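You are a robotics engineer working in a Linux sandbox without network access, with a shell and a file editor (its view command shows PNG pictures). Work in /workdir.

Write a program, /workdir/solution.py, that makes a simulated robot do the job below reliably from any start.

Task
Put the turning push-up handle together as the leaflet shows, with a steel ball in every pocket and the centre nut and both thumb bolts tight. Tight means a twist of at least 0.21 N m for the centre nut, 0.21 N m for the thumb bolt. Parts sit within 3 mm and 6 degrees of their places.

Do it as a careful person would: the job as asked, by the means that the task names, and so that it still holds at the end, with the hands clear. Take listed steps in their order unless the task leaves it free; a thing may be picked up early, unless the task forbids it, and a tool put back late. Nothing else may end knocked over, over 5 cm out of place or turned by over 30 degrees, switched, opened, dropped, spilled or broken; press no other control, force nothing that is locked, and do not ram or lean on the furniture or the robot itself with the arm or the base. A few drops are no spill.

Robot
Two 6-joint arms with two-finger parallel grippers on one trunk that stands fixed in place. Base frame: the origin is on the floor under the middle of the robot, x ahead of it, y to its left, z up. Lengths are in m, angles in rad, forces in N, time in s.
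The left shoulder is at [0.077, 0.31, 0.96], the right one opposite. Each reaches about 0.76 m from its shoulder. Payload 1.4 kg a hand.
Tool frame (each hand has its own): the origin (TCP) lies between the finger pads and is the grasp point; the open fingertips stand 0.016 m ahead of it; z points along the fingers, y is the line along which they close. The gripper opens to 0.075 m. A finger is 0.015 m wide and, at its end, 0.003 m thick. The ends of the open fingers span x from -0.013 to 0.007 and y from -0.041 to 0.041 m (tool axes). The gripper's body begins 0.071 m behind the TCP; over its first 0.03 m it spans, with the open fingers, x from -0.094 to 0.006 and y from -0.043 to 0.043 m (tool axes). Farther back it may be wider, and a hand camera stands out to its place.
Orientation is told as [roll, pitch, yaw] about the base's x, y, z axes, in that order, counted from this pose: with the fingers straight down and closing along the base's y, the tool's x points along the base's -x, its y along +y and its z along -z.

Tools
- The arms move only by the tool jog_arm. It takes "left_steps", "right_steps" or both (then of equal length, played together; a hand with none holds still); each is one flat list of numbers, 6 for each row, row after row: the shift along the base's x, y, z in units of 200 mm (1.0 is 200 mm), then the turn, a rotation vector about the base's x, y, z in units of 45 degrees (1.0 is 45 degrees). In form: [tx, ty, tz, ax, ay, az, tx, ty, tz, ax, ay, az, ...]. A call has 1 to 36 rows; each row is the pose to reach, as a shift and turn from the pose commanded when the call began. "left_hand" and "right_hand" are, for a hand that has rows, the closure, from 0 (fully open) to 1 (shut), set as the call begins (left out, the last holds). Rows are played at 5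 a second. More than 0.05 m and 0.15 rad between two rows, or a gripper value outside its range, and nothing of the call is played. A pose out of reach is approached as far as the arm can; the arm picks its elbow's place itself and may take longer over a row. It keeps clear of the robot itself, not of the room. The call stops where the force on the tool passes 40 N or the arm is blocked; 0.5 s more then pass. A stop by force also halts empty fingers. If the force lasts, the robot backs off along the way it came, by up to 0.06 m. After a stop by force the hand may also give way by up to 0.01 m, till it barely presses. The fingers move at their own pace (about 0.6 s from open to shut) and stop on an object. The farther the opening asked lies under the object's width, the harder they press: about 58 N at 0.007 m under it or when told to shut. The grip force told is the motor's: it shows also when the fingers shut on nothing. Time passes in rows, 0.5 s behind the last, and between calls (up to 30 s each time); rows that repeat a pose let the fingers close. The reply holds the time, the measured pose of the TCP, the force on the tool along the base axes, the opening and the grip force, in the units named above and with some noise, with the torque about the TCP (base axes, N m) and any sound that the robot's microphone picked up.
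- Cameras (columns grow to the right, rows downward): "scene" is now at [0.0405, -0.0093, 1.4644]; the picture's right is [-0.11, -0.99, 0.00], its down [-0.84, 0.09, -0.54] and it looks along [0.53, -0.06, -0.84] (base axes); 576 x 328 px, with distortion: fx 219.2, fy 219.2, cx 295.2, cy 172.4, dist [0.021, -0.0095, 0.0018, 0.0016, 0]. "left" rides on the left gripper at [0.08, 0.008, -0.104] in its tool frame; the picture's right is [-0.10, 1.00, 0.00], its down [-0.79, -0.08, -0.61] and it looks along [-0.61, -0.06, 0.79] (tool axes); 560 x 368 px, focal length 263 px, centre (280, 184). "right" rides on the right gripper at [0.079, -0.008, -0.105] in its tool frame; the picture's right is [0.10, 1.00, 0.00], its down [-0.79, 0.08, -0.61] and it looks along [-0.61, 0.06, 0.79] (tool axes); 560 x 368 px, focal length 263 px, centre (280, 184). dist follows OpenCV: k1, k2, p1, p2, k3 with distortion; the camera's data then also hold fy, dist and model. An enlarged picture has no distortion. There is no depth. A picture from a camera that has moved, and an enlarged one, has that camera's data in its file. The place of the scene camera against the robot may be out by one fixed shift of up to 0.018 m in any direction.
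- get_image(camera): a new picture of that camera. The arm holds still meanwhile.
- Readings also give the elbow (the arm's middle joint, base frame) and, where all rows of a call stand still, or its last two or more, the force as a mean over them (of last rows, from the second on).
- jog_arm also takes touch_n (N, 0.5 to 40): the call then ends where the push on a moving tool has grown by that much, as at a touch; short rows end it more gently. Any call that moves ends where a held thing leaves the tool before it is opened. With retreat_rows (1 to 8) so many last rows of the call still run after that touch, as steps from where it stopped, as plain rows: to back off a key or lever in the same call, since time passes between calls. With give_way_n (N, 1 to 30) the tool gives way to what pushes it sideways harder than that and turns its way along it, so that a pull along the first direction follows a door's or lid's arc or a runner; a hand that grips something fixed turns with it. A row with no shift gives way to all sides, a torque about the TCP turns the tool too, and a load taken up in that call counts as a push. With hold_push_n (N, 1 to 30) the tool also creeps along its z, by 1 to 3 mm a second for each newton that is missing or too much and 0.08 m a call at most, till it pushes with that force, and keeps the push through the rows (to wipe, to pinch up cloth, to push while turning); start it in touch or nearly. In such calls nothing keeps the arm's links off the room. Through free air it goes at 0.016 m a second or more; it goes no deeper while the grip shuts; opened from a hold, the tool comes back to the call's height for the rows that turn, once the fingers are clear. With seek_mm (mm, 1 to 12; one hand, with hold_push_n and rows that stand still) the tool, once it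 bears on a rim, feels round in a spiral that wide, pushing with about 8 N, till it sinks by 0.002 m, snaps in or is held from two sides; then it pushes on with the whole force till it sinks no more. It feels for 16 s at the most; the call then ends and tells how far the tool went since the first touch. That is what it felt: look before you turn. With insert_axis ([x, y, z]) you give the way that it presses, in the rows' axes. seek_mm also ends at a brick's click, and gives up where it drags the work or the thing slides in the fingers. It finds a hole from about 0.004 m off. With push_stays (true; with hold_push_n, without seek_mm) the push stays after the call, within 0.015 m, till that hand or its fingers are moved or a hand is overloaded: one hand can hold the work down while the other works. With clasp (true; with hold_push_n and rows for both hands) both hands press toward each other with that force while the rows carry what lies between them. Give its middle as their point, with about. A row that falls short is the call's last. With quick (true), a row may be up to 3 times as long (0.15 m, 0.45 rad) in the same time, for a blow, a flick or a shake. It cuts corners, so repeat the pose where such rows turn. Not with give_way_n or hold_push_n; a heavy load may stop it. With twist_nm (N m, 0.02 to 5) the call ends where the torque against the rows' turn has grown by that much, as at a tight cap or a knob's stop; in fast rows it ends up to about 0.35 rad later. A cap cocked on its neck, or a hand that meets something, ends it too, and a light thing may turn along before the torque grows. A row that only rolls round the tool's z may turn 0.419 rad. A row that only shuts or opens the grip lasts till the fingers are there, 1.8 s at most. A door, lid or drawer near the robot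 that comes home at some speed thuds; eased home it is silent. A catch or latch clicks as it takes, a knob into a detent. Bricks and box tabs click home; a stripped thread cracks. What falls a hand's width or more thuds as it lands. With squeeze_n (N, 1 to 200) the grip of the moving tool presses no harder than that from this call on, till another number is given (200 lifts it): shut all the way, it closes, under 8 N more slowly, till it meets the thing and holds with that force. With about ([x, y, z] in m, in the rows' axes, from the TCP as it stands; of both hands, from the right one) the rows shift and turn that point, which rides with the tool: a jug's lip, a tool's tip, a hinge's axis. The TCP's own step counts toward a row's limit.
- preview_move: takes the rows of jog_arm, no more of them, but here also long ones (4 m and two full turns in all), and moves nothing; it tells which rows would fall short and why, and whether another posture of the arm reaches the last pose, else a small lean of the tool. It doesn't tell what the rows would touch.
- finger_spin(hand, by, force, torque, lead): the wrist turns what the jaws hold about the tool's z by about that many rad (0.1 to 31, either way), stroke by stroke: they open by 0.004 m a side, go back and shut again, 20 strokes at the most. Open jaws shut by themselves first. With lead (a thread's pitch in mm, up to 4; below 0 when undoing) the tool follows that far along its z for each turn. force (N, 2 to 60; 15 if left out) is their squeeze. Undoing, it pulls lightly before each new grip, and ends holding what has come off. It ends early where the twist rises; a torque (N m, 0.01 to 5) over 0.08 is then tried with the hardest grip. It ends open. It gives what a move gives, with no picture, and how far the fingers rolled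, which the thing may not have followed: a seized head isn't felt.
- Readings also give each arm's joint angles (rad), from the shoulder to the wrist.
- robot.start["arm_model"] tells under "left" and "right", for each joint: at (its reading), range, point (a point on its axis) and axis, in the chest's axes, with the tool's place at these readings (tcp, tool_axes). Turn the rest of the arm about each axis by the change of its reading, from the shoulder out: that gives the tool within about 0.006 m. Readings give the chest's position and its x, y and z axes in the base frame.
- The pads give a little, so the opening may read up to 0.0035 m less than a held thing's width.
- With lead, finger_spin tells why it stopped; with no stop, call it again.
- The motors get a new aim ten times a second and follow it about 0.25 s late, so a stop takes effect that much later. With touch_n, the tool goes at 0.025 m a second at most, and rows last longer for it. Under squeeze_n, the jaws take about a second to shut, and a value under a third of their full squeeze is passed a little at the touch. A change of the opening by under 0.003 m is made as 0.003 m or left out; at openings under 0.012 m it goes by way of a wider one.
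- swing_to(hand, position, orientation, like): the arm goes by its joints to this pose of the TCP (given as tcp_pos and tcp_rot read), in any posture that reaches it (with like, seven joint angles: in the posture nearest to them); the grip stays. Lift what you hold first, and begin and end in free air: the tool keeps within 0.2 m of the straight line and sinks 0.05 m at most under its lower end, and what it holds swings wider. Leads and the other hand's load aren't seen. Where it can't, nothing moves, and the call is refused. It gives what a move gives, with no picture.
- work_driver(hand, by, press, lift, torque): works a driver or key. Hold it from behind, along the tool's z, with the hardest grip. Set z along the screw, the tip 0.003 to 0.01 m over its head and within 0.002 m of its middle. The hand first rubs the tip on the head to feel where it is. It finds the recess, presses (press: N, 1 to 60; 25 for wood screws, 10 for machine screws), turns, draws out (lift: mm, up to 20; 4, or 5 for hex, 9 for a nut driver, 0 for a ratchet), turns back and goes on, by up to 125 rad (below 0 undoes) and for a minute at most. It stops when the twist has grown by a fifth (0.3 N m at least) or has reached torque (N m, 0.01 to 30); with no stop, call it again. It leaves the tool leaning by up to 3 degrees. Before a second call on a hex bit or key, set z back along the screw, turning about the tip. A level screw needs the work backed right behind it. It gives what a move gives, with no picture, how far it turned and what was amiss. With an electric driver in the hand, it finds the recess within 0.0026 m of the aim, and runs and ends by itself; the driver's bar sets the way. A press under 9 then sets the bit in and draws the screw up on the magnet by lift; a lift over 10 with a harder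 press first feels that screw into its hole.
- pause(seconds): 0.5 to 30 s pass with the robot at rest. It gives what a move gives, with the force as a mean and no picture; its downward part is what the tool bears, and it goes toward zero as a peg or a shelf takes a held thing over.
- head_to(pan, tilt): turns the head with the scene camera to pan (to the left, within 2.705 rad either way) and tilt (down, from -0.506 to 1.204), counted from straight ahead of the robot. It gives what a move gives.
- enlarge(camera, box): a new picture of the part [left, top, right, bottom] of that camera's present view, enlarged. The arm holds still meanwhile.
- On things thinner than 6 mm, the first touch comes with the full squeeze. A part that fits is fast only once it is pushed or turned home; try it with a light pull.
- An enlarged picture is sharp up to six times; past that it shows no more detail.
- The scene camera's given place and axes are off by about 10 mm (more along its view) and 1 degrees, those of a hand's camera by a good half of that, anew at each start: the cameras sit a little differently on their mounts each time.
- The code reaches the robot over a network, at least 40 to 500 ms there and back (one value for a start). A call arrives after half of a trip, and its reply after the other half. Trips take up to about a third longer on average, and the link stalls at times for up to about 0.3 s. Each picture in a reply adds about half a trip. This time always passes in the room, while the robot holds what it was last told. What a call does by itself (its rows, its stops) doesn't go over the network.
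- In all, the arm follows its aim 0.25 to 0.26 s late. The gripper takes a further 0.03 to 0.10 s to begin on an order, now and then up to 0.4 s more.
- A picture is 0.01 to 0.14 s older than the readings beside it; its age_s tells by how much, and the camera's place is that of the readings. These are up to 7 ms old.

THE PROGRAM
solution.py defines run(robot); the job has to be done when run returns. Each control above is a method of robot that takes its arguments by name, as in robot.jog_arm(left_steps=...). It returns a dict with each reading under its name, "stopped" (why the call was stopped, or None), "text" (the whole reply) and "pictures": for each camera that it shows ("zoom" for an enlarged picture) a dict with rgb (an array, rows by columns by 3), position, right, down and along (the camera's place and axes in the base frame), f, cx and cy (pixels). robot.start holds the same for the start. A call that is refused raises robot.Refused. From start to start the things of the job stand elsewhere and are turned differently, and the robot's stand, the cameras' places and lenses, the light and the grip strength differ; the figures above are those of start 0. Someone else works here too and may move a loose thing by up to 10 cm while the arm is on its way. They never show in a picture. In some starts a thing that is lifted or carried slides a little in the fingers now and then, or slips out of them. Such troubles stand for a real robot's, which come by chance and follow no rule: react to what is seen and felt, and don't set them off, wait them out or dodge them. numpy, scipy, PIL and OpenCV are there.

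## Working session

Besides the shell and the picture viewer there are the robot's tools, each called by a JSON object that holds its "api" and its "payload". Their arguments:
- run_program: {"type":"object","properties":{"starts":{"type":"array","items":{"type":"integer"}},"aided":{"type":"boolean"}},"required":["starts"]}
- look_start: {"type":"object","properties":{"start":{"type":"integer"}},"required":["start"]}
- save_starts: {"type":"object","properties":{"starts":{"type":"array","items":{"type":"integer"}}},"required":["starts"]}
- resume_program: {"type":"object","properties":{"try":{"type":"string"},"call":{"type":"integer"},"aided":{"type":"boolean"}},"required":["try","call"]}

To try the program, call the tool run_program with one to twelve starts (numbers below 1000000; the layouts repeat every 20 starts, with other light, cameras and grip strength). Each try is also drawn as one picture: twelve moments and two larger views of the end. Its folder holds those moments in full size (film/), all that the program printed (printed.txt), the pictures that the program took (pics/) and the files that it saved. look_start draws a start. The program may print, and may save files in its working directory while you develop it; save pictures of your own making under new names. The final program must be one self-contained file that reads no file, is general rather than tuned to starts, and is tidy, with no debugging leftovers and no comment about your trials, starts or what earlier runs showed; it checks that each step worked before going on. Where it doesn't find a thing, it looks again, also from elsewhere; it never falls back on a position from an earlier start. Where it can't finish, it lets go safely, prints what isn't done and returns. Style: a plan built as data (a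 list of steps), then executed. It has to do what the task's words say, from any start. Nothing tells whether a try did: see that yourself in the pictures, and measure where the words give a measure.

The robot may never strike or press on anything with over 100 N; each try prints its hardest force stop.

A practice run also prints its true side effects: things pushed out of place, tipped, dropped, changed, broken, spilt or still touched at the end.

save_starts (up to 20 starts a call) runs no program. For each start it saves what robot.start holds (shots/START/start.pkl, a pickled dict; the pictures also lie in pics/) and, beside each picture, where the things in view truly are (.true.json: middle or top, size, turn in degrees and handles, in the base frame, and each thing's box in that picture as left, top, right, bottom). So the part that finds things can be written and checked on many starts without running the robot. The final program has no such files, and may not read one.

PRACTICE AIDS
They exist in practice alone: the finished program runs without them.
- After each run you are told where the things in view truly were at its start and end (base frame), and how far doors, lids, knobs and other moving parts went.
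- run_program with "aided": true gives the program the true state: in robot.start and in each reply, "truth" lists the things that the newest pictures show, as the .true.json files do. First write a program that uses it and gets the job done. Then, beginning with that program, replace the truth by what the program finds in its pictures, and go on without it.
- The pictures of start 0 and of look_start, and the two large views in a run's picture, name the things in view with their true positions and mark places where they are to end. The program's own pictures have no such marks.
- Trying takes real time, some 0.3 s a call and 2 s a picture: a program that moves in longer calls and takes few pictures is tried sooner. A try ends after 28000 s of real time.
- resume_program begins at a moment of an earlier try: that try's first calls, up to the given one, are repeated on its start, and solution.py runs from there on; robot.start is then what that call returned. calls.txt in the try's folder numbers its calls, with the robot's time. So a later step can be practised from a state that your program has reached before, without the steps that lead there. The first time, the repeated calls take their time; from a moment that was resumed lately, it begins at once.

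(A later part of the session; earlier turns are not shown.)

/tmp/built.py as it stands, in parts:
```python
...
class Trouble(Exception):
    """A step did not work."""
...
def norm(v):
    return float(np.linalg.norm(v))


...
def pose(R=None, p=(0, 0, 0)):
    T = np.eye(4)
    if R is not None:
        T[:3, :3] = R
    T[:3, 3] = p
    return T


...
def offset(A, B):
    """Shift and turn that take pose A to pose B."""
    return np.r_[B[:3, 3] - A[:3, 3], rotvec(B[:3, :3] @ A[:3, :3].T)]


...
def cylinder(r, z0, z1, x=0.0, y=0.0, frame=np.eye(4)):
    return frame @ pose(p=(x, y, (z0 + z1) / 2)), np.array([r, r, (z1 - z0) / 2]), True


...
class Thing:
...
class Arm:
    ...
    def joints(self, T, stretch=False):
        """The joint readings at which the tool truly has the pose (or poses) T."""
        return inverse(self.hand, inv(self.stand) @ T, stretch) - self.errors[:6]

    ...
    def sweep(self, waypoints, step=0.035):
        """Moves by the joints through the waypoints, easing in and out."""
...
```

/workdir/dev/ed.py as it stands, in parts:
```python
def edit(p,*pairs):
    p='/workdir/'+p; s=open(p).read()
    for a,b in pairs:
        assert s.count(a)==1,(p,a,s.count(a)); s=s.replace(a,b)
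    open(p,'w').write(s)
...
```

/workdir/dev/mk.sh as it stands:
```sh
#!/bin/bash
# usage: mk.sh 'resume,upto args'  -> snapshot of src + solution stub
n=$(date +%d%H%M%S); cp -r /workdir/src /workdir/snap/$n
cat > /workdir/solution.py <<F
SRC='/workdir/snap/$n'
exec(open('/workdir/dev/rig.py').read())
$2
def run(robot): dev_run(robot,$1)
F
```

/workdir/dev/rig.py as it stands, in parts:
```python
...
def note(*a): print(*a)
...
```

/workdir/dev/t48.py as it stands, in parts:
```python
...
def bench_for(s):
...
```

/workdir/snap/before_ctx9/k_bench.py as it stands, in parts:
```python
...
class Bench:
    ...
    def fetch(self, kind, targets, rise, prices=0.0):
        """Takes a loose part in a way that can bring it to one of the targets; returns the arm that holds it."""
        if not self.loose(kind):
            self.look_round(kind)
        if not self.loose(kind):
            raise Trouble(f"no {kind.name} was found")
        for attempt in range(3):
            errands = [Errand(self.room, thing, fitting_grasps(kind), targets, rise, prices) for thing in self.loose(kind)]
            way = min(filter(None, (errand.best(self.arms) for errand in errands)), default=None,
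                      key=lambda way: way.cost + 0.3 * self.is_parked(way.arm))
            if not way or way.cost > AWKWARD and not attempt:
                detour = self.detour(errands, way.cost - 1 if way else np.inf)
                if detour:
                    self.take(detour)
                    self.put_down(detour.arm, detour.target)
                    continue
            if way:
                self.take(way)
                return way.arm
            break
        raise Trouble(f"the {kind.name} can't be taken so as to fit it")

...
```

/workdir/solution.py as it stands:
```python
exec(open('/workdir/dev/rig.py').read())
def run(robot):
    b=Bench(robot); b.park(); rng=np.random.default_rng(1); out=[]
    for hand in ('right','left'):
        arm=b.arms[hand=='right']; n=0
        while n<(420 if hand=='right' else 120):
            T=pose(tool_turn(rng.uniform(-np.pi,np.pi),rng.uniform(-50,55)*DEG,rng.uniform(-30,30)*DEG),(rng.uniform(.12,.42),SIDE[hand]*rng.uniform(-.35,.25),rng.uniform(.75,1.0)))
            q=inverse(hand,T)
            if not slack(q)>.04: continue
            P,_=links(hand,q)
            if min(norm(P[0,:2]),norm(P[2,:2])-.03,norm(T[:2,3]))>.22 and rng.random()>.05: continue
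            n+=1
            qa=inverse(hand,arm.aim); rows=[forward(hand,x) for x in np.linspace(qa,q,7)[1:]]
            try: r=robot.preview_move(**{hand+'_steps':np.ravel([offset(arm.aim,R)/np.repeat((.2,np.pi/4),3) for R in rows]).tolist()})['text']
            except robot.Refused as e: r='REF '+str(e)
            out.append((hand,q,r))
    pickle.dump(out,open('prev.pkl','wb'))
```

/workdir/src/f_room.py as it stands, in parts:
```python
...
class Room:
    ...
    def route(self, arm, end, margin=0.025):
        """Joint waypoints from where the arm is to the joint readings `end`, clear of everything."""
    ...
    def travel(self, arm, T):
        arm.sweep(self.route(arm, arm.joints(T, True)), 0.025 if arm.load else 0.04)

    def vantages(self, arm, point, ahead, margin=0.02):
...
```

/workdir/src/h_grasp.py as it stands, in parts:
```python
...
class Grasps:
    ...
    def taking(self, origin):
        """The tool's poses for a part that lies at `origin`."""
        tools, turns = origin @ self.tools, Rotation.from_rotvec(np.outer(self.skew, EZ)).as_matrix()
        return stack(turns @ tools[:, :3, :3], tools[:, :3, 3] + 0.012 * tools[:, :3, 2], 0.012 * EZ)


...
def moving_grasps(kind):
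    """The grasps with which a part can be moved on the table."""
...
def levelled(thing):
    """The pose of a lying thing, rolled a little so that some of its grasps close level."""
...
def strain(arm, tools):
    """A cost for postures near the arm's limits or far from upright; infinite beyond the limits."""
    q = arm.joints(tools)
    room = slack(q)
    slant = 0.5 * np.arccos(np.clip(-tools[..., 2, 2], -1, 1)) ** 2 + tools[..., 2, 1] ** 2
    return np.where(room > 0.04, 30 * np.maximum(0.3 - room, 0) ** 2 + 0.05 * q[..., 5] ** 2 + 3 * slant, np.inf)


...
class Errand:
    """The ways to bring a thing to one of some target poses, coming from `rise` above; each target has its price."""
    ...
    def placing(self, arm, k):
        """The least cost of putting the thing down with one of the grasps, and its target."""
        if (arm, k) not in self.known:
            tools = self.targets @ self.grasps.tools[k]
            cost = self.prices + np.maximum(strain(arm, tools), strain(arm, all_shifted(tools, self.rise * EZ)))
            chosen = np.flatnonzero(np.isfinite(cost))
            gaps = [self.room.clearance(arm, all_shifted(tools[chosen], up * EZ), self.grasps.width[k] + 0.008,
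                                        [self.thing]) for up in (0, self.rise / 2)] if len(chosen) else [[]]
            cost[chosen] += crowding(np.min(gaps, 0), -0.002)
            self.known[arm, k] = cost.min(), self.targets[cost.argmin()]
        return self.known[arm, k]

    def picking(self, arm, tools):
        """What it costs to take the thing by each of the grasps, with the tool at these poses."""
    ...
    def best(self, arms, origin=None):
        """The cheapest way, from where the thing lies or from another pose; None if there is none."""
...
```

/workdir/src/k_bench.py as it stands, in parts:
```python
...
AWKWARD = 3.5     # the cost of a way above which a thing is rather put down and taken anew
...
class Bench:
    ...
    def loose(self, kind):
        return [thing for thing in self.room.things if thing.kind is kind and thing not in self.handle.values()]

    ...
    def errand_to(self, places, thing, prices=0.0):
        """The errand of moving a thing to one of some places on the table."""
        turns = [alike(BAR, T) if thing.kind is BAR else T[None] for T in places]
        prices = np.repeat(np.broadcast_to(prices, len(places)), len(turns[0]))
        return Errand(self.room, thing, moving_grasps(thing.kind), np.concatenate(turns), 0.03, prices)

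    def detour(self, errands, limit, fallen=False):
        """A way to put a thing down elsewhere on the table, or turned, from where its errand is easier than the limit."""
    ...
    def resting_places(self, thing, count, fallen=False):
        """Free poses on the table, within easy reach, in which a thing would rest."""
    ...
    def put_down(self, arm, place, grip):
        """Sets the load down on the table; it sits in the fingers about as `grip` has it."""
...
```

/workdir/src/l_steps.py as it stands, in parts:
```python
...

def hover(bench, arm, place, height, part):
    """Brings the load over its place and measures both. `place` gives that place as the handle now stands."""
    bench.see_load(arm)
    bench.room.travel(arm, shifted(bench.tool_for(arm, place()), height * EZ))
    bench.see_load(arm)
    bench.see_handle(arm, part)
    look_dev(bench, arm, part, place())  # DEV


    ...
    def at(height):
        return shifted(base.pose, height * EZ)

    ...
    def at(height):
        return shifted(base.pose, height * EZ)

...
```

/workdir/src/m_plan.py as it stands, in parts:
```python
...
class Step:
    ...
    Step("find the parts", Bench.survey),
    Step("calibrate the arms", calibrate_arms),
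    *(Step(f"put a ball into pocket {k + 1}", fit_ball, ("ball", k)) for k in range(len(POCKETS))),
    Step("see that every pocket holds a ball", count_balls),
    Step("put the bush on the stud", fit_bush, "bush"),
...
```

```bash
cd /workdir; cat src/k_bench.py
```

```text
# ---------------------------------------------------------------- the bench: what is where, taking and putting down

STOCK = {BASE: 1, DISC: 1, TRAY: 1, BLOCK: 1, BAR: 1, REST: 1, NUT: 1, BOLT: 2, BUSH: 1, UPRIGHT: 2, BALL: 6}
SQUEEZE = {BALL: 15, BUSH: 30, DISC: 200, NUT: 25, UPRIGHT: 25, BAR: 40, BOLT: 25}
PARKED = {hand: pose(tool_turn(0.5 * side, 20 * DEG), (0.24, 0.43 * side, 1.05)) for hand, side in SIDE.items()}
AWKWARD = 3.5     # the cost of a way above which a thing is rather put down and taken anew
DISC_SEAT = 0.028
BAR_SEAT = DISC_SEAT + SOCKET_FLOOR + SHOULDER + BAR_HALF
SEATS = {  # the part against which a fitted part is measured, and how far off its place it may seem
    BALL: ("base", 0.005), BUSH: ("base", 0.005), DISC: ("base", 0.007), NUT: ("disc", 0.005),
    UPRIGHT: ("disc", 0.005), BAR: ("disc", 0.004), BOLT: ("bar", 0.008)}
Knob = collections.namedtuple("Knob", "height depth lead turns")  # where and how deep it is gripped, and its thread
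KNOBS = {NUT: Knob(0.011, 0.006, 0.00125, 6), BOLT: Knob(BOLT_LENGTH - 0.004, 0.0045, 0.001, 4)}


class Bench:
    """The arms, the loose things, and the handle as far as it is built."""

    def __init__(self, robot):
        self.robot, self.room, self.table = robot, Room(), None
        self.arms = [Arm(robot, hand) for hand in SIDE]
        self.head_error = None
        self.handle = {}        # the parts that are in place, by the names of their places
        self.unchecked = None   # the arm and place of the part that was last let go there, till it is seen to sit
        self.askew = []         # parts that were seen to sit on the handle, but not in their places
        self.turns = {}         # how far each knob has been turned since it was put in its place
        self.blanks = []        # things that were looked for or reached for in vain

    def loose(self, kind):
        return [thing for thing in self.room.things if thing.kind is kind and thing not in self.handle.values()]

    def pocket(self, k):
        return pose(p=apply(self.handle["base"].pose, POCKETS[k] + (PLATE_TOP + BALL_RADIUS) * EZ))

    def empty_pockets(self):
        return [k for k in range(len(POCKETS)) if ("ball", k) not in self.handle]

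    def is_parked(self, arm):
        return norm((arm.tool - PARKED[arm.hand])[:3, 3]) < 0.04

    def park(self, but=None):
        for arm in self.arms:
            if arm is not but and not self.is_parked(arm):
                self.room.travel(arm, PARKED[arm.hand])

    # ------------------------------------------------------------ looking with the head

    def survey(self):
        """Finds everything anew."""
        self.park()
        view = head_picture(self.robot)
        finder = Finder(view, self.blanks)
        if self.head_error is None:
            self.head_error = pose(p=-finder.height_error() * EZ)
        view.camera = self.head_error @ view.camera
        self.table = Table(finder)
        finder.keep_to(self.table)
        self.find_handle(finder)
        built = list(self.handle.values()) + self.askew
        for part in built:
            finder.explain(part)
        counts = {kind: count - sum(part.kind is kind for part in built) for kind, count in STOCK.items()}
        self.room.things, self.room.furniture = built + finder.find_all(counts), self.table.solids()
        surveyed(self, finder)  # DEV

    def find_handle(self, finder):
        """Finds the handle by its topmost large part, and, while they show, which pockets hold a ball."""
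        name, kind, rise = next(entry for entry in (("bar", BAR, BAR_SEAT - 0.016), ("disc", DISC, DISC_SEAT),
                                                    ("base", BASE, 0)) if entry[0] in self.handle or entry[1] is BASE)
        found = finder.candidates(kind, 3, rise)
        if not found or found[0][0] < SURE:
            raise Trouble(f"the handle's {name} isn't in view")
        self.move_handle(self.handle.setdefault(name, found[0][1]), found[0][1].pose)
        if kind is BASE and not self.askew:
            if self.unchecked and self.handle[self.unchecked[1]].kind is BALL:
                self.unchecked = None
            for k, pocket in enumerate(POCKETS):
                self.handle.pop(("ball", k), None)
                if finder.shows_ball(self.handle["base"], pocket):
                    self.handle["ball", k] = Thing(BALL, self.pocket(k))

    def move_handle(self, part, seen):
        """Moves the whole handle so that one of its parts is where it was seen, but keeps it on the table."""
        turn = heading(seen[:3, 0]) - heading(part.pose[:3, 0])
        R = rz(wrap(turn, 2 * np.pi / part.kind.fold) if part.kind in (BASE, DISC, BAR) else 0.0)
        change = pose(R, seen[:3, 3] - R @ part.pose[:3, 3])
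        afloat = self.handle["base"].pose[2, 3] - TABLE_Z
        change[2, 3] = np.clip(change[2, 3], -0.005 - afloat, 0.005 - afloat)
        for other in list(self.handle.values()) + self.askew:
            other.pose = change @ other.pose

    # ------------------------------------------------------------ looking with the hands

    def look_round(self, kind):
        """Looks down on the table with the hands' cameras for a thing that the head doesn't see."""
        for across, along in itertools.product((0.25, 0.65, -0.25, -0.65), (-0.45, 0.3)):
            point = apply(self.table.pose, self.table.half * (along, across, 0))
            arm = min(self.arms, key=lambda arm: norm(shoulder(arm.hand) - point))
            point -= max(norm((point - shoulder(arm.hand))[:2]) - 0.45, 0) * unit((point - shoulder(arm.hand)) * (1, 1, 0))
            tools = self.room.vantages(arm, point, 0.17, 0.03)
            if not len(tools):
                continue
            self.park(arm)
            self.room.travel(arm, tools[np.argmin(unit(point - (tools @ arm.mount)[:, :3, 3])[:, 2])])
            finder = Finder(overhead([arm.view(point, 1.0)]), self.blanks)
            finder.keep_to(self.table)
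            for thing in self.room.things:
                finder.explain(thing, 0.005)
            self.room.things += finder.find(kind, STOCK[kind] - sum(thing.kind is kind for thing in self.room.things))
            note("  look round", point, [x[:3] for x in finder.log[:4]])  # DEV
            if sum(thing.kind is kind for thing in self.room.things) == STOCK[kind]:
                return

    def see_loose(self, arm, thing, reach):
        """Measures a loose thing. Its offset is put down to the arm, so that its neighbours stay its neighbours."""
        view = arm.view(apply(thing.pose, skin(thing.kind)), reach + 0.003)
        prior, screens = resting(thing, 0.004, 0.002), self.room.screens(thing)
        found = search(view, thing, reach, prior, screens)
        if thing.kind in (BAR, BOLT):
            found = best_fit([view], thing.kind.shape, found.pose, prior, screens, enough=0.75)
        note("  loose", thing.kind.name, round(found.quality, 2), found.count, mm(offset(thing.pose, found.pose)))  # DEV
        if found.quality < thing.kind.clear:
            self.blanks.append(Thing(thing.kind, thing.pose))
            raise Trouble(f"the {thing.kind.name} isn't where it was seen")
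        miss = thing.middle - Thing(thing.kind, found.pose).middle
        thing.pose = shifted(found.pose, miss)
        arm.nudge(miss)

    def see_load(self, arm):
        """Measures how the thing sits in the fingers."""
        thing = Thing(arm.load.kind, arm.held)
        if not arm.way.fits(arm.gap):
            raise Trouble(f"the {thing.kind.name} isn't in the fingers")
        view = arm.view(apply(thing.pose, skin(thing.kind)), 0.006)
        view.screens.pop()
        thing.pose, tool = arm.held, arm.tool
        axes, roll = tool[:3, :3].T, {BOLT: 0.3, BAR: 0.15}.get(thing.kind, 0.01)
        prior = play_about(thing, apply(tool, pinch_point(0.007)), axes * [[0.003], [0.0015], [0.003]],
                           np.vstack([axes * [[0.03], [0.07], [0.03]], roll * thing.axis]))
        found = best_fit([view], thing.kind.shape, thing.pose, prior, tries=20 * (thing.kind in (BAR, BOLT)))
        if found.quality < 0.8:
            found = max(found, search(view, thing, 0.008, prior, rise=1.0), key=lambda other: other.quality)
        if found.quality < 0.6 and thing.kind is not BALL:
            found = max(found, best_fit([view], thing.kind.shape, thing.pose, prior / 9, tries=40, enough=0.7),
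                        key=lambda other: other.quality)
        note("  load", round(found.quality, 2), found.count, mm(offset(thing.pose, found.pose)), arm.gap)  # DEV
        if found.quality < thing.kind.clear:
            raise Trouble(f"the {thing.kind.name} can't be made out in the fingers")
        arm.grip = inv(arm.tool) @ found.pose

    def measure(self, arm, part, points=None, turn=0.02, reach=0.006, turns=(0.0,), rise=0.25):
        """Fits a part of the handle near where it should be."""
        points = apply(part.pose, skin(part.kind)) if points is None else points
        view, screens = arm.view(points, reach + 0.002), self.room.screens(part)
        found = search(view, part, reach, belief(0.003, (0.005, 0.005, turn)), screens, turns, rise)
        note("  part", part.kind.name, round(found.quality, 2), found.count, mm(offset(part.pose, found.pose)))  # DEV
        return found

    def measure_knob(self, arm, knob, reach=0.006):
        """Fits the nut or a bolt's head, whose turn and height aren't well known."""
        points = apply(knob.pose, KNOBS[knob.kind].height * EZ) + 0.016 * np.r_[np.eye(3), -np.eye(3)]
        return self.measure(arm, knob, points, 0.5, reach, (0, 0.35, 0.7), 1.0)

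    def see_handle(self, arm, part):
        """Measures where the handle is, by one of its parts."""
        found = self.measure_knob(arm, part) if part.kind in KNOBS else self.measure(arm, part)
        if found.quality < part.kind.clear + 0.25:
            wider = (self.measure_knob(arm, part, 0.016) if part.kind in KNOBS
                     else self.measure(arm, part, None, 0.05, 0.016, (0, -0.1, 0.1, -0.2, 0.2)))
            found = max(found, wider, key=lambda other: other.quality)
        if found.quality > part.kind.clear:
            self.move_handle(part, found.pose)
            return found
        raise Trouble(f"the handle's {part.kind.name} isn't where it was")

    def confirm(self):
        """Looks whether the part that was last let go sits in its place, from elsewhere too if it doesn't seem to."""
        arm, name = self.unchecked
        part = self.handle[name]
        support, tolerance = SEATS[part.kind]
        for attempt in range(3):
            if attempt or self.is_parked(arm):
                self.look_aslant(arm, part.middle)
            self.see_handle(arm, self.handle[support])
            found = self.measure_knob(arm, part) if part.kind in KNOBS else self.measure(arm, part)
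            miss = norm((found.pose - part.pose)[:3, 3])
            note("  CHECK", name, round(found.quality, 2), mm(miss))  # DEV
            if found.quality > part.kind.clear and miss < tolerance:
                self.unchecked = None
                return
        self.unchecked = None
        del self.handle[name]
        if found.quality > part.kind.clear + 0.15 and part.kind is not BALL:
            part.pose = found.pose
            self.askew.append(part)
        raise Trouble(f"the {part.kind.name} doesn't sit in its place")

    def look_aslant(self, arm, point):
        """Goes to where the hand's camera sees a point from some side."""
        tools = self.room.vantages(arm, point, 0.07)
        if len(tools):
            steep = -unit(point - (tools @ arm.mount)[:, :3, 3])[:, 2]
            self.park(arm)
            self.room.travel(arm, tools[np.argmin(abs(steep - 0.7) + self.room.chance.uniform(0, 0.2, len(tools)))])

    # ------------------------------------------------------------ taking and putting down

    def fetch(self, kind, targets, rise, prices=0.0):
        """Takes a loose part in a way that can bring it to one of the targets; returns the arm that holds it."""
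        if not self.loose(kind):
            self.look_round(kind)
        if not self.loose(kind):
            self.blanks.clear()
            raise Trouble(f"no {kind.name} was found")
        for attempt in range(4):
            errands = [Errand(self.room, thing, fitting_grasps(kind), targets, rise, prices) for thing in self.loose(kind)]
            way = min(filter(None, (errand.best(self.arms) for errand in errands)), default=None,
                      key=lambda way: way.cost + 0.3 * self.is_parked(way.arm))
            if way and (way.cost < AWKWARD or attempt):
                detour = None
            else:
                detour = self.detour(errands, way.cost if way else np.inf)
            if not way and not detour and kind in (BUSH, UPRIGHT):
                detour = self.detour([self.errand_to(self.resting_places(thing, 60), thing) for thing in self.loose(kind)
                                      if thing.axis[2] < 0.5], np.inf, fallen=True)
            if not way and not detour:
                break
            self.take(detour or way)
            if not detour:
                return way.arm
            self.put_down(detour.arm, detour.target, inv(detour.grasp))
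        self.blanks += [Thing(kind, thing.pose) for thing in self.loose(kind)]
        raise Trouble(f"the {kind.name} can't be taken so as to fit it")

    def errand_to(self, places, thing, prices=0.0):
        """The errand of moving a thing to one of some places on the table."""
        turns = [alike(BAR, T) if thing.kind is BAR else T[None] for T in places]
        prices = np.repeat(np.broadcast_to(prices, len(places)), len(turns[0]))
        return Errand(self.room, thing, moving_grasps(thing.kind), np.concatenate(turns), 0.03, prices)

    def detour(self, errands, limit, fallen=False):
        """A way to put a thing down elsewhere on the table, or turned, from where its errand is easier than the limit."""
        for errand in errands:
            options = [(errand.best(self.arms, T), T) for T in self.resting_places(errand.thing, 90, fallen)]
            options = sorted(((onward.cost, T) for onward, T in options if onward and onward.cost < limit - 1),
                             key=lambda option: option[0])[:40]
            if options:
                costs, places = zip(*options)
                way = self.errand_to(places, errand.thing, costs).best(self.arms)
                if way and way.cost < limit + 1.5:
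                    return way
        return None

    def resting_places(self, thing, count, fallen=False):
        """Free poses on the table, within easy reach, in which a thing would rest."""
        spots = self.table.free_spots(0.03 + thing.kind.radius / 2)
        reach = np.min([np.linalg.norm((spots - shoulder(hand))[:, :2], axis=1) for hand in SIDE], 0)
        spots, poses, chance = spots[(reach > 0.2) & (reach < 0.52)], SIGNS[thing.kind][1][fallen][1], self.room.chance
        solids, places = self.room.solids([thing]), []
        for _ in range(40 * count):
            T = pose(rz(chance.uniform(0, 2 * np.pi))) @ poses[chance.integers(len(poses))]
            T = shifted(T, (chance.choice(spots) - Thing(thing.kind, T).middle) * (1, 1, 0))
            if distance_to(solids, apply(T, skin(thing.kind))).min() > 0.018:
                places.append(T)
            if len(places) == count:
                break
        return places

    def take(self, way):
        arm, thing = way.arm, way.thing
        note(" take", thing.kind.name, thing.middle, arm.hand, "cost", round(way.cost, 2), slants(way), mm([way.width, way.opening]), round(way.skew / DEG))  # DEV
        self.park(arm)
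        self.room.mishaps.append(way.tool)
        on_handle = thing in self.askew
        self.askew = [part for part in self.askew if part is not thing]
        try:
            self.reach_for(way)
            arm.open_to(0, 5, squeeze_n=SQUEEZE[thing.kind])
            arm.grip = inv(arm.tool) @ turned(thing.pose, way.skew * EZ, apply(arm.tool, 0.012 * EZ))
        finally:
            arm.assume(arm.errors)
        if not way.fits(arm.gap):
            arm.open_to(max(way.opening, arm.gap + 0.01), 3)
            raise Trouble(f"the fingers missed the {thing.kind.name}")
        arm.load, arm.way, arm.origin, thing.pose = thing, way, None if on_handle else arm.held, None
        arm.back_off(0.05 if on_handle else 0.01)
        arm.back_off(0.03, retreat(arm.tool))
        if not way.fits(arm.gap):
            raise Trouble(f"the {thing.kind.name} didn't come with the fingers")
        self.room.mishaps.pop()

    def reach_for(self, way):
        """Brings the open fingers round a thing, looking at it twice on the way."""
        arm, thing, tool, back = way.arm, way.thing, way.tool, retreat(way.tool)
        distances = np.array([0.03, 0.045, 0.06, 0.08])
        hovers = np.array([shifted(tool, distance * back) for distance in distances])
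        free = np.minimum(self.room.clearance(arm, hovers, way.opening), 0.02) - 0.01 * distances
        first = distances[np.argmax(np.where(slack(arm.joints(hovers)) > 0.04, free, -1))]
        arm.open_to(way.opening)
        self.room.travel(arm, shifted(tool, first * back))
        for distance, reach in ((first, 0.018), (0.015, 0.005)):
            if distance < first:
                arm.line(shifted(tool, distance * back))
            before = Thing(thing.kind, thing.pose)
            self.see_loose(arm, thing, reach)
            turn = offset(before.pose, thing.pose)[3:] if thing.kind in (NUT, DISC) else swing(before.axis, thing.axis)
            tool = turned(tool, turn, thing.middle)
            if norm((arm.tool - shifted(tool, distance * back))[:2, 3]) > 0.005:
                arm.line(shifted(tool, distance * back))
        arm.come_to(tool, back)

    def tool_for(self, arm, place):
        """The tool's pose that has the load at a place, turned about the vertical as its way was planned."""
        tool = place @ inv(arm.grip)
        if arm.load.kind is BAR:
            return tool
        return turned(tool, offset(tool, arm.way.target @ arm.way.grasp)[5] * EZ, place[:3, 3])

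    def let_go(self, arm, place, name=None, wider=0.012, back=None):
        """Opens the fingers on a thing that now rests at a place, which has a name if it is one in the handle."""
        arm.open_to(arm.gap + wider, 4)
        thing, arm.load = arm.load, None
        thing.pose = place
        if name:
            self.handle[name], self.turns[name], self.unchecked = thing, 0.0, (arm, name)
        arm.back_off(0.04, retreat(arm.tool) if back is None else back)

    def put_down(self, arm, place, grip):
        """Sets the load down on the table; it sits in the fingers about as `grip` has it."""
        kind, tool = arm.load.kind, place @ inv(grip)
        self.room.travel(arm, shifted(tool, 0.025 * EZ))
        try:
            self.see_load(arm)
        except Trouble:
            if not arm.way.fits(arm.gap):
                raise
        held, resting_thing = Thing(kind, tool @ arm.grip), Thing(kind, place)
        tool = shifted(turned(tool, swing(held.axis, resting_thing.axis), held.middle), resting_thing.middle - held.middle)
        arm.come_to(shifted(tool, 0.003 * EZ))
        arm.press(tool, 1.0, arm.tool[:3, 3])
        self.let_go(arm, place)

    def put_back(self, arm):
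        """Sets the load down where it came from, or else wherever there is room."""
        arm.back_off(0.035)
        places = self.resting_places(arm.load, 150)
        if arm.load.kind is BOLT:
            places = [T @ pose(rz(k * np.pi / 3)) for T in places for k in range(6)]
        elif arm.load.kind is BAR:
            places = [T for place in places for T in alike(BAR, place)]
        places = np.array([T for T in [arm.origin] if T is not None] + places)
        tools = places @ inv(arm.grip)
        costs = strain(arm, tools) + crowding(self.room.clearance(arm, tools, arm.gap + 0.012, floor=TABLE_Z - 0.003), -0.002)
        costs[0] -= 3.0 * (arm.origin is not None)
        self.put_down(arm, places[costs.argmin()], arm.grip)

    def make_safe(self):
        """Puts back what a hand holds and takes the hands away."""
        for arm in self.arms:
            if self.is_parked(arm) and not arm.load:
                continue
            arm.relax()
            if arm.load and arm.way.fits(arm.gap):
                self.put_back(arm)
                continue
            if arm.load:
                self.room.things.remove(arm.load)
                arm.load = None
            arm.open_to(arm.gap + 0.01, 3)
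            with contextlib.suppress(Trouble):
                arm.back_off(0.03, retreat(arm.tool))
        self.park()
```

```bash
cd /workdir; cat > /tmp/e1.py <<'E'
exec(open('/workdir/dev/ed.py').read())
edit('src/f_room.py',
("""        arm.sweep(self.route(arm, arm.joints(T, True)), 0.025 if arm.load else 0.04)
""","""        end = np.clip(arm.joints(T, True), JOINT_LOW, JOINT_HIGH)
        if not norm(offset(arm.at(end), T) * (1, 1, 1, 0.1, 0.1, 0.1)) < 0.012:
            raise Trouble(f"a place is out of the {arm.hand} arm's reach")
        arm.sweep(self.route(arm, end), 0.025 if arm.load else 0.04)
"""))
edit('src/h_grasp.py',
("""            chosen = np.flatnonzero(np.isfinite(cost))
            gaps = [self""","""            for roll in (-0.16, 0.16) if self.thing.kind is BAR else ():    # its roll is known only once it is held
                cost += 1.5 * np.isinf(strain(arm, self.targets @ pose(rx(roll)) @ self.grasps.tools[k]))
            chosen = np.flatnonzero(np.isfinite(cost))
            gaps = [self"""))
edit('src/k_bench.py',
("""            if not way and not detour:
                break
            self.take(detour or way)
            if not detour:
                return way.arm
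            self.put_down(detour.arm, detour.target, inv(detour.grasp))
""","""            if detour:
                self.move(detour)
            elif way:
                self.take(way)
                return way.arm
            else:
                break
"""),
("""    def take(self, way):
""","""    def move(self, way):
        self.take(way)
        self.put_down(way.arm, way.target, inv(way.grasp))
        self.room.mishaps.pop()

    def take(self, way):
        \"\"\"Takes a thing up. The grasp counts as a mishap till the thing has come to its target.\"\"\"
"""),
("""            raise Trouble(f"the {thing.kind.name} didn't come with the fingers")
        self.room.mishaps.pop()
""","""            raise Trouble(f"the {thing.kind.name} didn't come with the fingers")
"""),
("""            self.handle[name], self.turns[name], self.unchecked = thing, 0.0, (arm, name)
""","""            self.handle[name], self.turns[name], self.unchecked = thing, 0.0, (arm, name)
            self.room.mishaps.pop()
"""))
edit('src/l_steps.py',
("""def hover(bench, arm""","""def bring_nearer(bench):
    \"\"\"Moves any part that the growing handle would put out of reach.\"\"\"
    room, grown = bench.room, cylinder(0.075, 0, 0.135, frame=bench.handle["base"].pose)

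    def cost(thing):
        errand = Errand(room, thing, moving_grasps(thing.kind), None, 0)
        return min(errand.picking(arm, errand.grasps.taking(levelled(thing))).min() for arm in bench.arms)

    for thing in bench.loose(BAR) + bench.loose(BOLT):
        now = cost(thing)
        room.furniture.append(grown)
        places = bench.resting_places(thing, 60) if cost(thing) > max(now + 1, AWKWARD) else []
        note("  nearer", thing.kind.name, round(now, 1), round(cost(thing), 1), len(places))  # DEV
        room.furniture.pop()
        way = places and bench.errand_to(places, thing).best(bench.arms)
        if way:
            bench.move(way)


def hover(bench, arm"""))
edit('src/m_plan.py',
("""    Step("calibrate the arms", calibrate_arms),
""","""    Step("calibrate the arms", calibrate_arms),
    Step("bring far parts nearer", bring_nearer),
"""))
E
python /tmp/e1.py; grep -n "def cylinder" -A8 src/*.py | head -20; cat dev/t48.py | head -40; cat dev/rig.py | head -80
```

```text
src/c_parts.py:24:def cylinder(r, z0, z1, x=0.0, y=0.0, frame=np.eye(4)):
src/c_parts.py-25-    return frame @ pose(p=(x, y, (z0 + z1) / 2)), np.array([r, r, (z1 - z0) / 2]), True
src/c_parts.py-26-
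src/c_parts.py-27-
src/c_parts.py-28-def brick(low, high):
src/c_parts.py-29-    return pose(p=np.add(low, high) / 2), np.subtract(high, low) / 2, False
src/c_parts.py-30-
src/c_parts.py-31-
src/c_parts.py-32-def base_kind():
exec(open('/workdir/dev/off.py').read())
M=pickle.load(open('dev/maps.pkl','rb')); st=ostate('013_start10')
def bench_for(s):
    global head_picture
    f=f'/workdir/dev/benches/{s}.pkl'
    if not os.path.exists(f):
        b=object.__new__(Bench); b.robot=None; b.room=Room(); b.head_error=None; b.handle={}; b.blanks=[]; b.askew=[]; b.unchecked=None; b.arms=[oarm(st,h) for h in SIDE]; b.park=lambda *a:0; b.turns={}
        for a in b.arms: a.assume(np.zeros(18))
        head_picture=lambda r: View(M[s]); os.chdir('/tmp'); b.survey(); del b.park
        tr={}
        for j in glob.glob(f'/workdir/shots/{s}/**/*.true.json',recursive=True):
            J=json.load(open(j)); J=J if isinstance(J,list) else J.get('things',J.get('truth'))
            for t in J: tr[t['name'],tuple(t['centre'])]=t
        ds=[]
        for t in b.room.things:
            c=[np.array(k[1]) for k in tr if NAMES.get(k[0]) is t.kind]; d=min((x-t.middle for x in c),key=lambda d:norm(d[:2]))*(1,1,0) if c else None
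            ds.append(d if d is not None and norm(d)<.04 else None)
        known=[(t.middle,d) for t,d in zip(b.room.things,ds) if d is not None]
        near=lambda p: min(known,key=lambda k:norm(k[0]-p))[1]
        for t,d in zip(b.room.things,ds): t.pose=shifted(t.pose,d if d is not None else near(t.middle))
        mean=np.mean([k[1] for k in known],0); b.room.furniture=[(shifted(F,mean),h,r) for F,h,r in b.room.furniture]
        save(b,f)
    return load(f)
if __name__=='__main__' and 't48' in sys.argv[0]:
  for s in map(int,sys.argv[1:]):
    b=bench_for(s); base=b.handle['base']; out=[]
    for t in b.room.things:
        if t.kind in (BAR,BOLT,UPRIGHT,NUT,BUSH,DISC,BALL) and min(norm((t.middle-shoulder(h))[:2]) for h in SIDE)>.58:
            g=moving_grasps(t.kind); T=g.taking(levelled(t)); e=Errand(b.room,t,g,T,0); c=[]
            for tall in (0,1):
                if tall: b.room.furniture.append(cylinder(.075,0,.135,frame=base.pose))
                c.append(min((e.picking(a,T).min(),a.hand[0]) for a in b.arms))
            b.room.furniture.pop(); out.append(f"{t.kind.name}{t.middle[:2]} {c[0][0]:.1f}{c[0][1]}/{c[1][0]:.1f}{c[1][1]}")
    print(s,base.middle[:2],' '.join(out))
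"""Dev harness: logging proxy, notes, checkpoints."""
import glob,pickle,json,sys,time,os,traceback
def note(*a): print(*a)
def brief(t): return ' | '.join(l for l in t.split('\n') if l and not l.startswith(('left_','right_','chest','head pan','clock','left joints','right joints')))[:300]
def mm(x): return (np.array(x)*1000).round(1)
for _f in sorted(glob.glob(os.environ.get('SRC',globals().get('SRC','/workdir/src'))+'/*.py')): exec(compile(open(_f).read(),_f,'exec'))
np.set_printoptions(precision=3,suppress=True,linewidth=170,legacy='1.25')
KINDS={k.name:k for k in (BASE,BALL,BUSH,NUT,UPRIGHT,DISC,BAR,BOLT,TRAY,REST,BLOCK)}
NAMES={'handle base':BASE,'steel ball':BALL,'bronze bush':BUSH,'centre nut':NUT,'upright':UPRIGHT,'turning disc':DISC,'grip bar':BAR,'thumb bolt':BOLT}
class Logged:
    def __init__(s,robot):
        s.robot=robot; s.start=robot.start; s.Refused=robot.Refused; s.n=0; s.pics=0; s.f=open('calls.pkl','wb'); s.truth=robot.start.get('truth') or []; s.last=robot.start
        s.dump('start',{},robot.start)
    def dump(s,name,k,r):
        e={a:b for a,b in r.items() if a!='pictures'}
        e['pictures']={c:{a:b for a,b in p.items() if a!='rgb'} for c,p in r.get('pictures',{}).items()}
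        pickle.dump((name,k,e),s.f); s.f.flush()
    def __getattr__(s,name):
        def call(**k):
            r=getattr(s.robot,name)(**k); s.n+=1; s.dump(name,k,r)
            if 'clock' in r: s.last=r
            if r.get('truth'): s.truth=r['truth']
            if name=='jog_arm':
                t=brief(r['text'])
                if any(w in t for w in ('thud','crack','click','sound','micro')): print('   SOUND',s.n,t)
            return r
        return call
def calls(folder):
    f=open(f'/workdir/runs/{folder}/calls.pkl','rb'); out=[]
    while True:
        try: out.append(pickle.load(f))
        except EOFError: return out
def slants(way): return [round(float(np.degrees(np.arccos(-T[2,2])))) for T in (way.tool,way.target@way.grasp)]
def surveyed(bench,finder):
    low={}
    for n,sc,ok,_ in finder.log:
        if ok: low[n]=min(low.get(n,9),sc)
    miss=[k.name for k,n in STOCK.items() if sum(t.kind is k for t in bench.room.things)<n]
    print('  survey base',bench.handle['base'].middle,'weak',{k:v for k,v in low.items() if v<.4},'missing',miss,'built',len(bench.handle))
    if not os.path.exists('map.pkl'): pickle.dump(dict(rgb=finder.view.rgb,f=finder.view.f,cx=finder.view.centre[0]+.5,cy=finder.view.centre[1]+.5,**dict(zip(('right','down','along','position'),finder.view.told[:3].T))),open('map.pkl','wb'))
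def ball_dev(bench,arm,ball):
    e=[k for k in bench.empty_pockets() if norm((bench.pocket(k)-ball.pose)[:3,3])>.01]
    if e: print('  EMPTY',end=''); bench.measure(arm,Thing(BALL,bench.pocket(e[0])),reach=.003)
MID={'base':.027,'ball':0,'bush':.013,'disc':.013,'nut':.0083,'upright':.0305,'bar':0,'bolt':.0455}
def look_dev(bench,arm,part,place):
    if not bench.robot.truth: return
    def err(kind,T):
        p=apply(T,MID[kind.name]*EZ); c=[np.array(t['centre']) for t in bench.robot.truth if NAMES.get(t['name']) is kind]
        return min((p-x for x in c),key=norm) if c else np.full(3,np.nan)
    e=err(arm.load.kind,arm.held)-err(part.kind,part.pose); d=unit(place[:3,3]-(arm.tool@arm.mount)[:3,3]); h=unit(d*(1,1,0))
    print('  LOOK',arm.load.kind.name,'at',mm((arm.held-place)[:3,3]),'err fwd/side/up',mm([e@h,e@np.cross(EZ,h),e[2]]),'sight',round(np.degrees(np.arccos(-d[2]))),'tilt',round(tilt(arm.held)/DEG,1))
class P_(pickle.Pickler):
    def persistent_id(s,o):
        if isinstance(o,Kind): return o.name
        if isinstance(o,Logged): return 'robot'
def save(bench,name):
    def enc(o):
        if isinstance(o,Kind): return ('K',o.name)
    ids={}
    def conv(o):
        if isinstance(o,Kind): return ('$kind',o.name)
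        if isinstance(o,Logged): return ('$robot',)
        if type(o).__name__ in ('Bench','Room','Arm','Thing','Table','Way'):
            if id(o) in ids: return ('$ref',id(o))
            ids[id(o)]=1; return ('$obj',id(o),type(o).__name__,{k:conv(v) for k,v in vars(o).items()})
        if isinstance(o,list): return [conv(v) for v in o]
        if isinstance(o,dict): return {k:conv(v) for k,v in o.items()}
        return o
    pickle.dump(conv(bench),open(name,'wb'))
def load(path,robot=None):
    objs={}
    def back(o):
        if isinstance(o,tuple) and len(o) and isinstance(o[0],str) and o[0][0]=='$':
            if o[0]=='$kind': return KINDS[o[1]]
            if o[0]=='$robot': return robot
            if o[0]=='$ref': return objs[o[1]]
            x=objs[o[1]]=object.__new__(globals()[o[2]])
            for k,v in o[3].items(): setattr(x,k,back(v))
            return x
        if isinstance(o,list): return [back(v) for v in o]
```

```bash
cd /workdir; cat > dev/t49.py <<'E'
sys_argv=__import__('sys').argv; a0=sys_argv[0]; sys_argv[0]='x'
exec(open('/workdir/dev/t48.py').read())
for s in map(int,sys.argv[1:]):
    b=bench_for(s); t=time.time()
    b.move=lambda way: print(s,'MOVE',way.thing.kind.name,way.thing.middle,'->',Thing(way.thing.kind,way.target).middle,way.arm.hand,round(way.cost,2),'base',b.handle['base'].middle)
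    bring_nearer(b); print(s,round(time.time()-t,1))
E
python dev/t49.py 8 5 18 2>&1 | tail -20; python dev/build.py /tmp/built.py; sed -n 80,130p dev/rig.py
```

```text
  nearer bar 1.5 1.5 0
  nearer bolt 0.3 0.3 0
  nearer bolt 2.8 inf 60
8 MOVE bolt [ 0.712 -0.019  0.749] -> [ 0.39  -0.192  0.749] left 4.67 base [0.53  0.125 0.752]
8 7.0
  nearer bar 0.4 0.4 0
  nearer bolt 0.8 0.8 0
  nearer bolt 3.9 3.9 0
5 3.6
  nearer bar 0.3 0.3 0
  nearer bolt 0.9 0.9 0
  nearer bolt 2.7 2.7 0
18 2.9
unused local T in join
unused local frame in skin
unused local heights in skin
unused local gap in finger_points
unused local side in finger_points
unused local gap in hand_spheres
unused local xx in slopes
unused local xy in slopes
unused local yy in slopes
unused local strength in slopes
unused local step in sweep
unused local ignore in solids
unused local thing in screens
unused local ignore in screens
unused local fixed in solve
unused local prior in search
unused local upright in genexpr
unused local T in alike
unused local ignore in picking
unused local before in expect
unused local grow in silhouette
unused local half in silhouette
unused local turn in rests
unused local height in rests
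unused local ys in free_spots
unused local kind in loose
unused local targets in fetch
unused local rise in fetch
unused local prices in fetch
unused local lag in stroke
unused local lag in fit_upright
unused local across in see_uprights
unused local aside in see_uprights
unused globals ['tilt']
unused methods []
unread attributes []
2577 lines; over 125: 6
        if isinstance(o,list): return [back(v) for v in o]
        if isinstance(o,dict): return {k:back(v) for k,v in o.items()}
        return o
    return back(pickle.load(open(path,'rb')))
def truth_near(robot,bench):
    b=[t for t in robot.truth if t['name']=='handle base'] ; c=np.array(b[0]['centre']) if b else bench.handle['base'].middle
    return ' '.join(f"{t['name'].split()[-1]}{mm(np.array(t['centre'])-c*(1,1,0)-(0,0,.74)).round().astype(int).tolist()}{'t%d'%t['tilt'] if t['tilt'] else ''}".replace(' ','') for t in robot.truth if t['name'] in NAMES and norm((np.array(t['centre'])-c)[:2])<.08 and (t['name']!='steel ball' or 'bush' not in bench.handle))
def dev_run(robot,**k):
    out=sys.stdout; sys.stdout=open('log.txt','w',buffering=1)
    try: dev_run_(robot,**k)
    finally: sys.stdout=out; L=open('log.txt').read().split('\n'); print([l[:70] for l in L if l[:1] not in ' S'][-4:])
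def dev_run_(robot,resume=None,upto=99):
    robot=Logged(robot); first=0; t0=time.time()
    if resume:
        folder,first=resume; bench=load(f'/workdir/runs/{folder}/step{first}.pkl',robot); bench.__dict__.setdefault('turns',{n:0.0 for n in bench.handle})
    else: bench=Bench(robot)
    for index,step in list(enumerate(PLAN))[first:upto]:
        save(bench,f'step{index}.pkl'); print(f'STEP {index} {step.what} @call {robot.n} t={time.time()-t0:.0f}')
        try: ok=carry_out(bench,step)
        except Exception: print('CRASH',traceback.format_exc()[-900:]); return
        if robot.truth and index>1: print('  TRUTH',truth_near(robot,bench))
        if not ok:
            print('FAILED',index,step.what)
            try: bench.make_safe()
            except Trouble as e: print('safe',e)
            return
    save(bench,f'step{upto}.pkl'); print('DONE @call',robot.n,f't={time.time()-t0:.0f}')
```

```bash
cd /workdir; bash dev/mk.sh 'upto=99'; cat solution.py
```

```text
SRC='/workdir/snap/31161344'
exec(open('/workdir/dev/rig.py').read())

def run(robot): dev_run(robot,upto=99)
```

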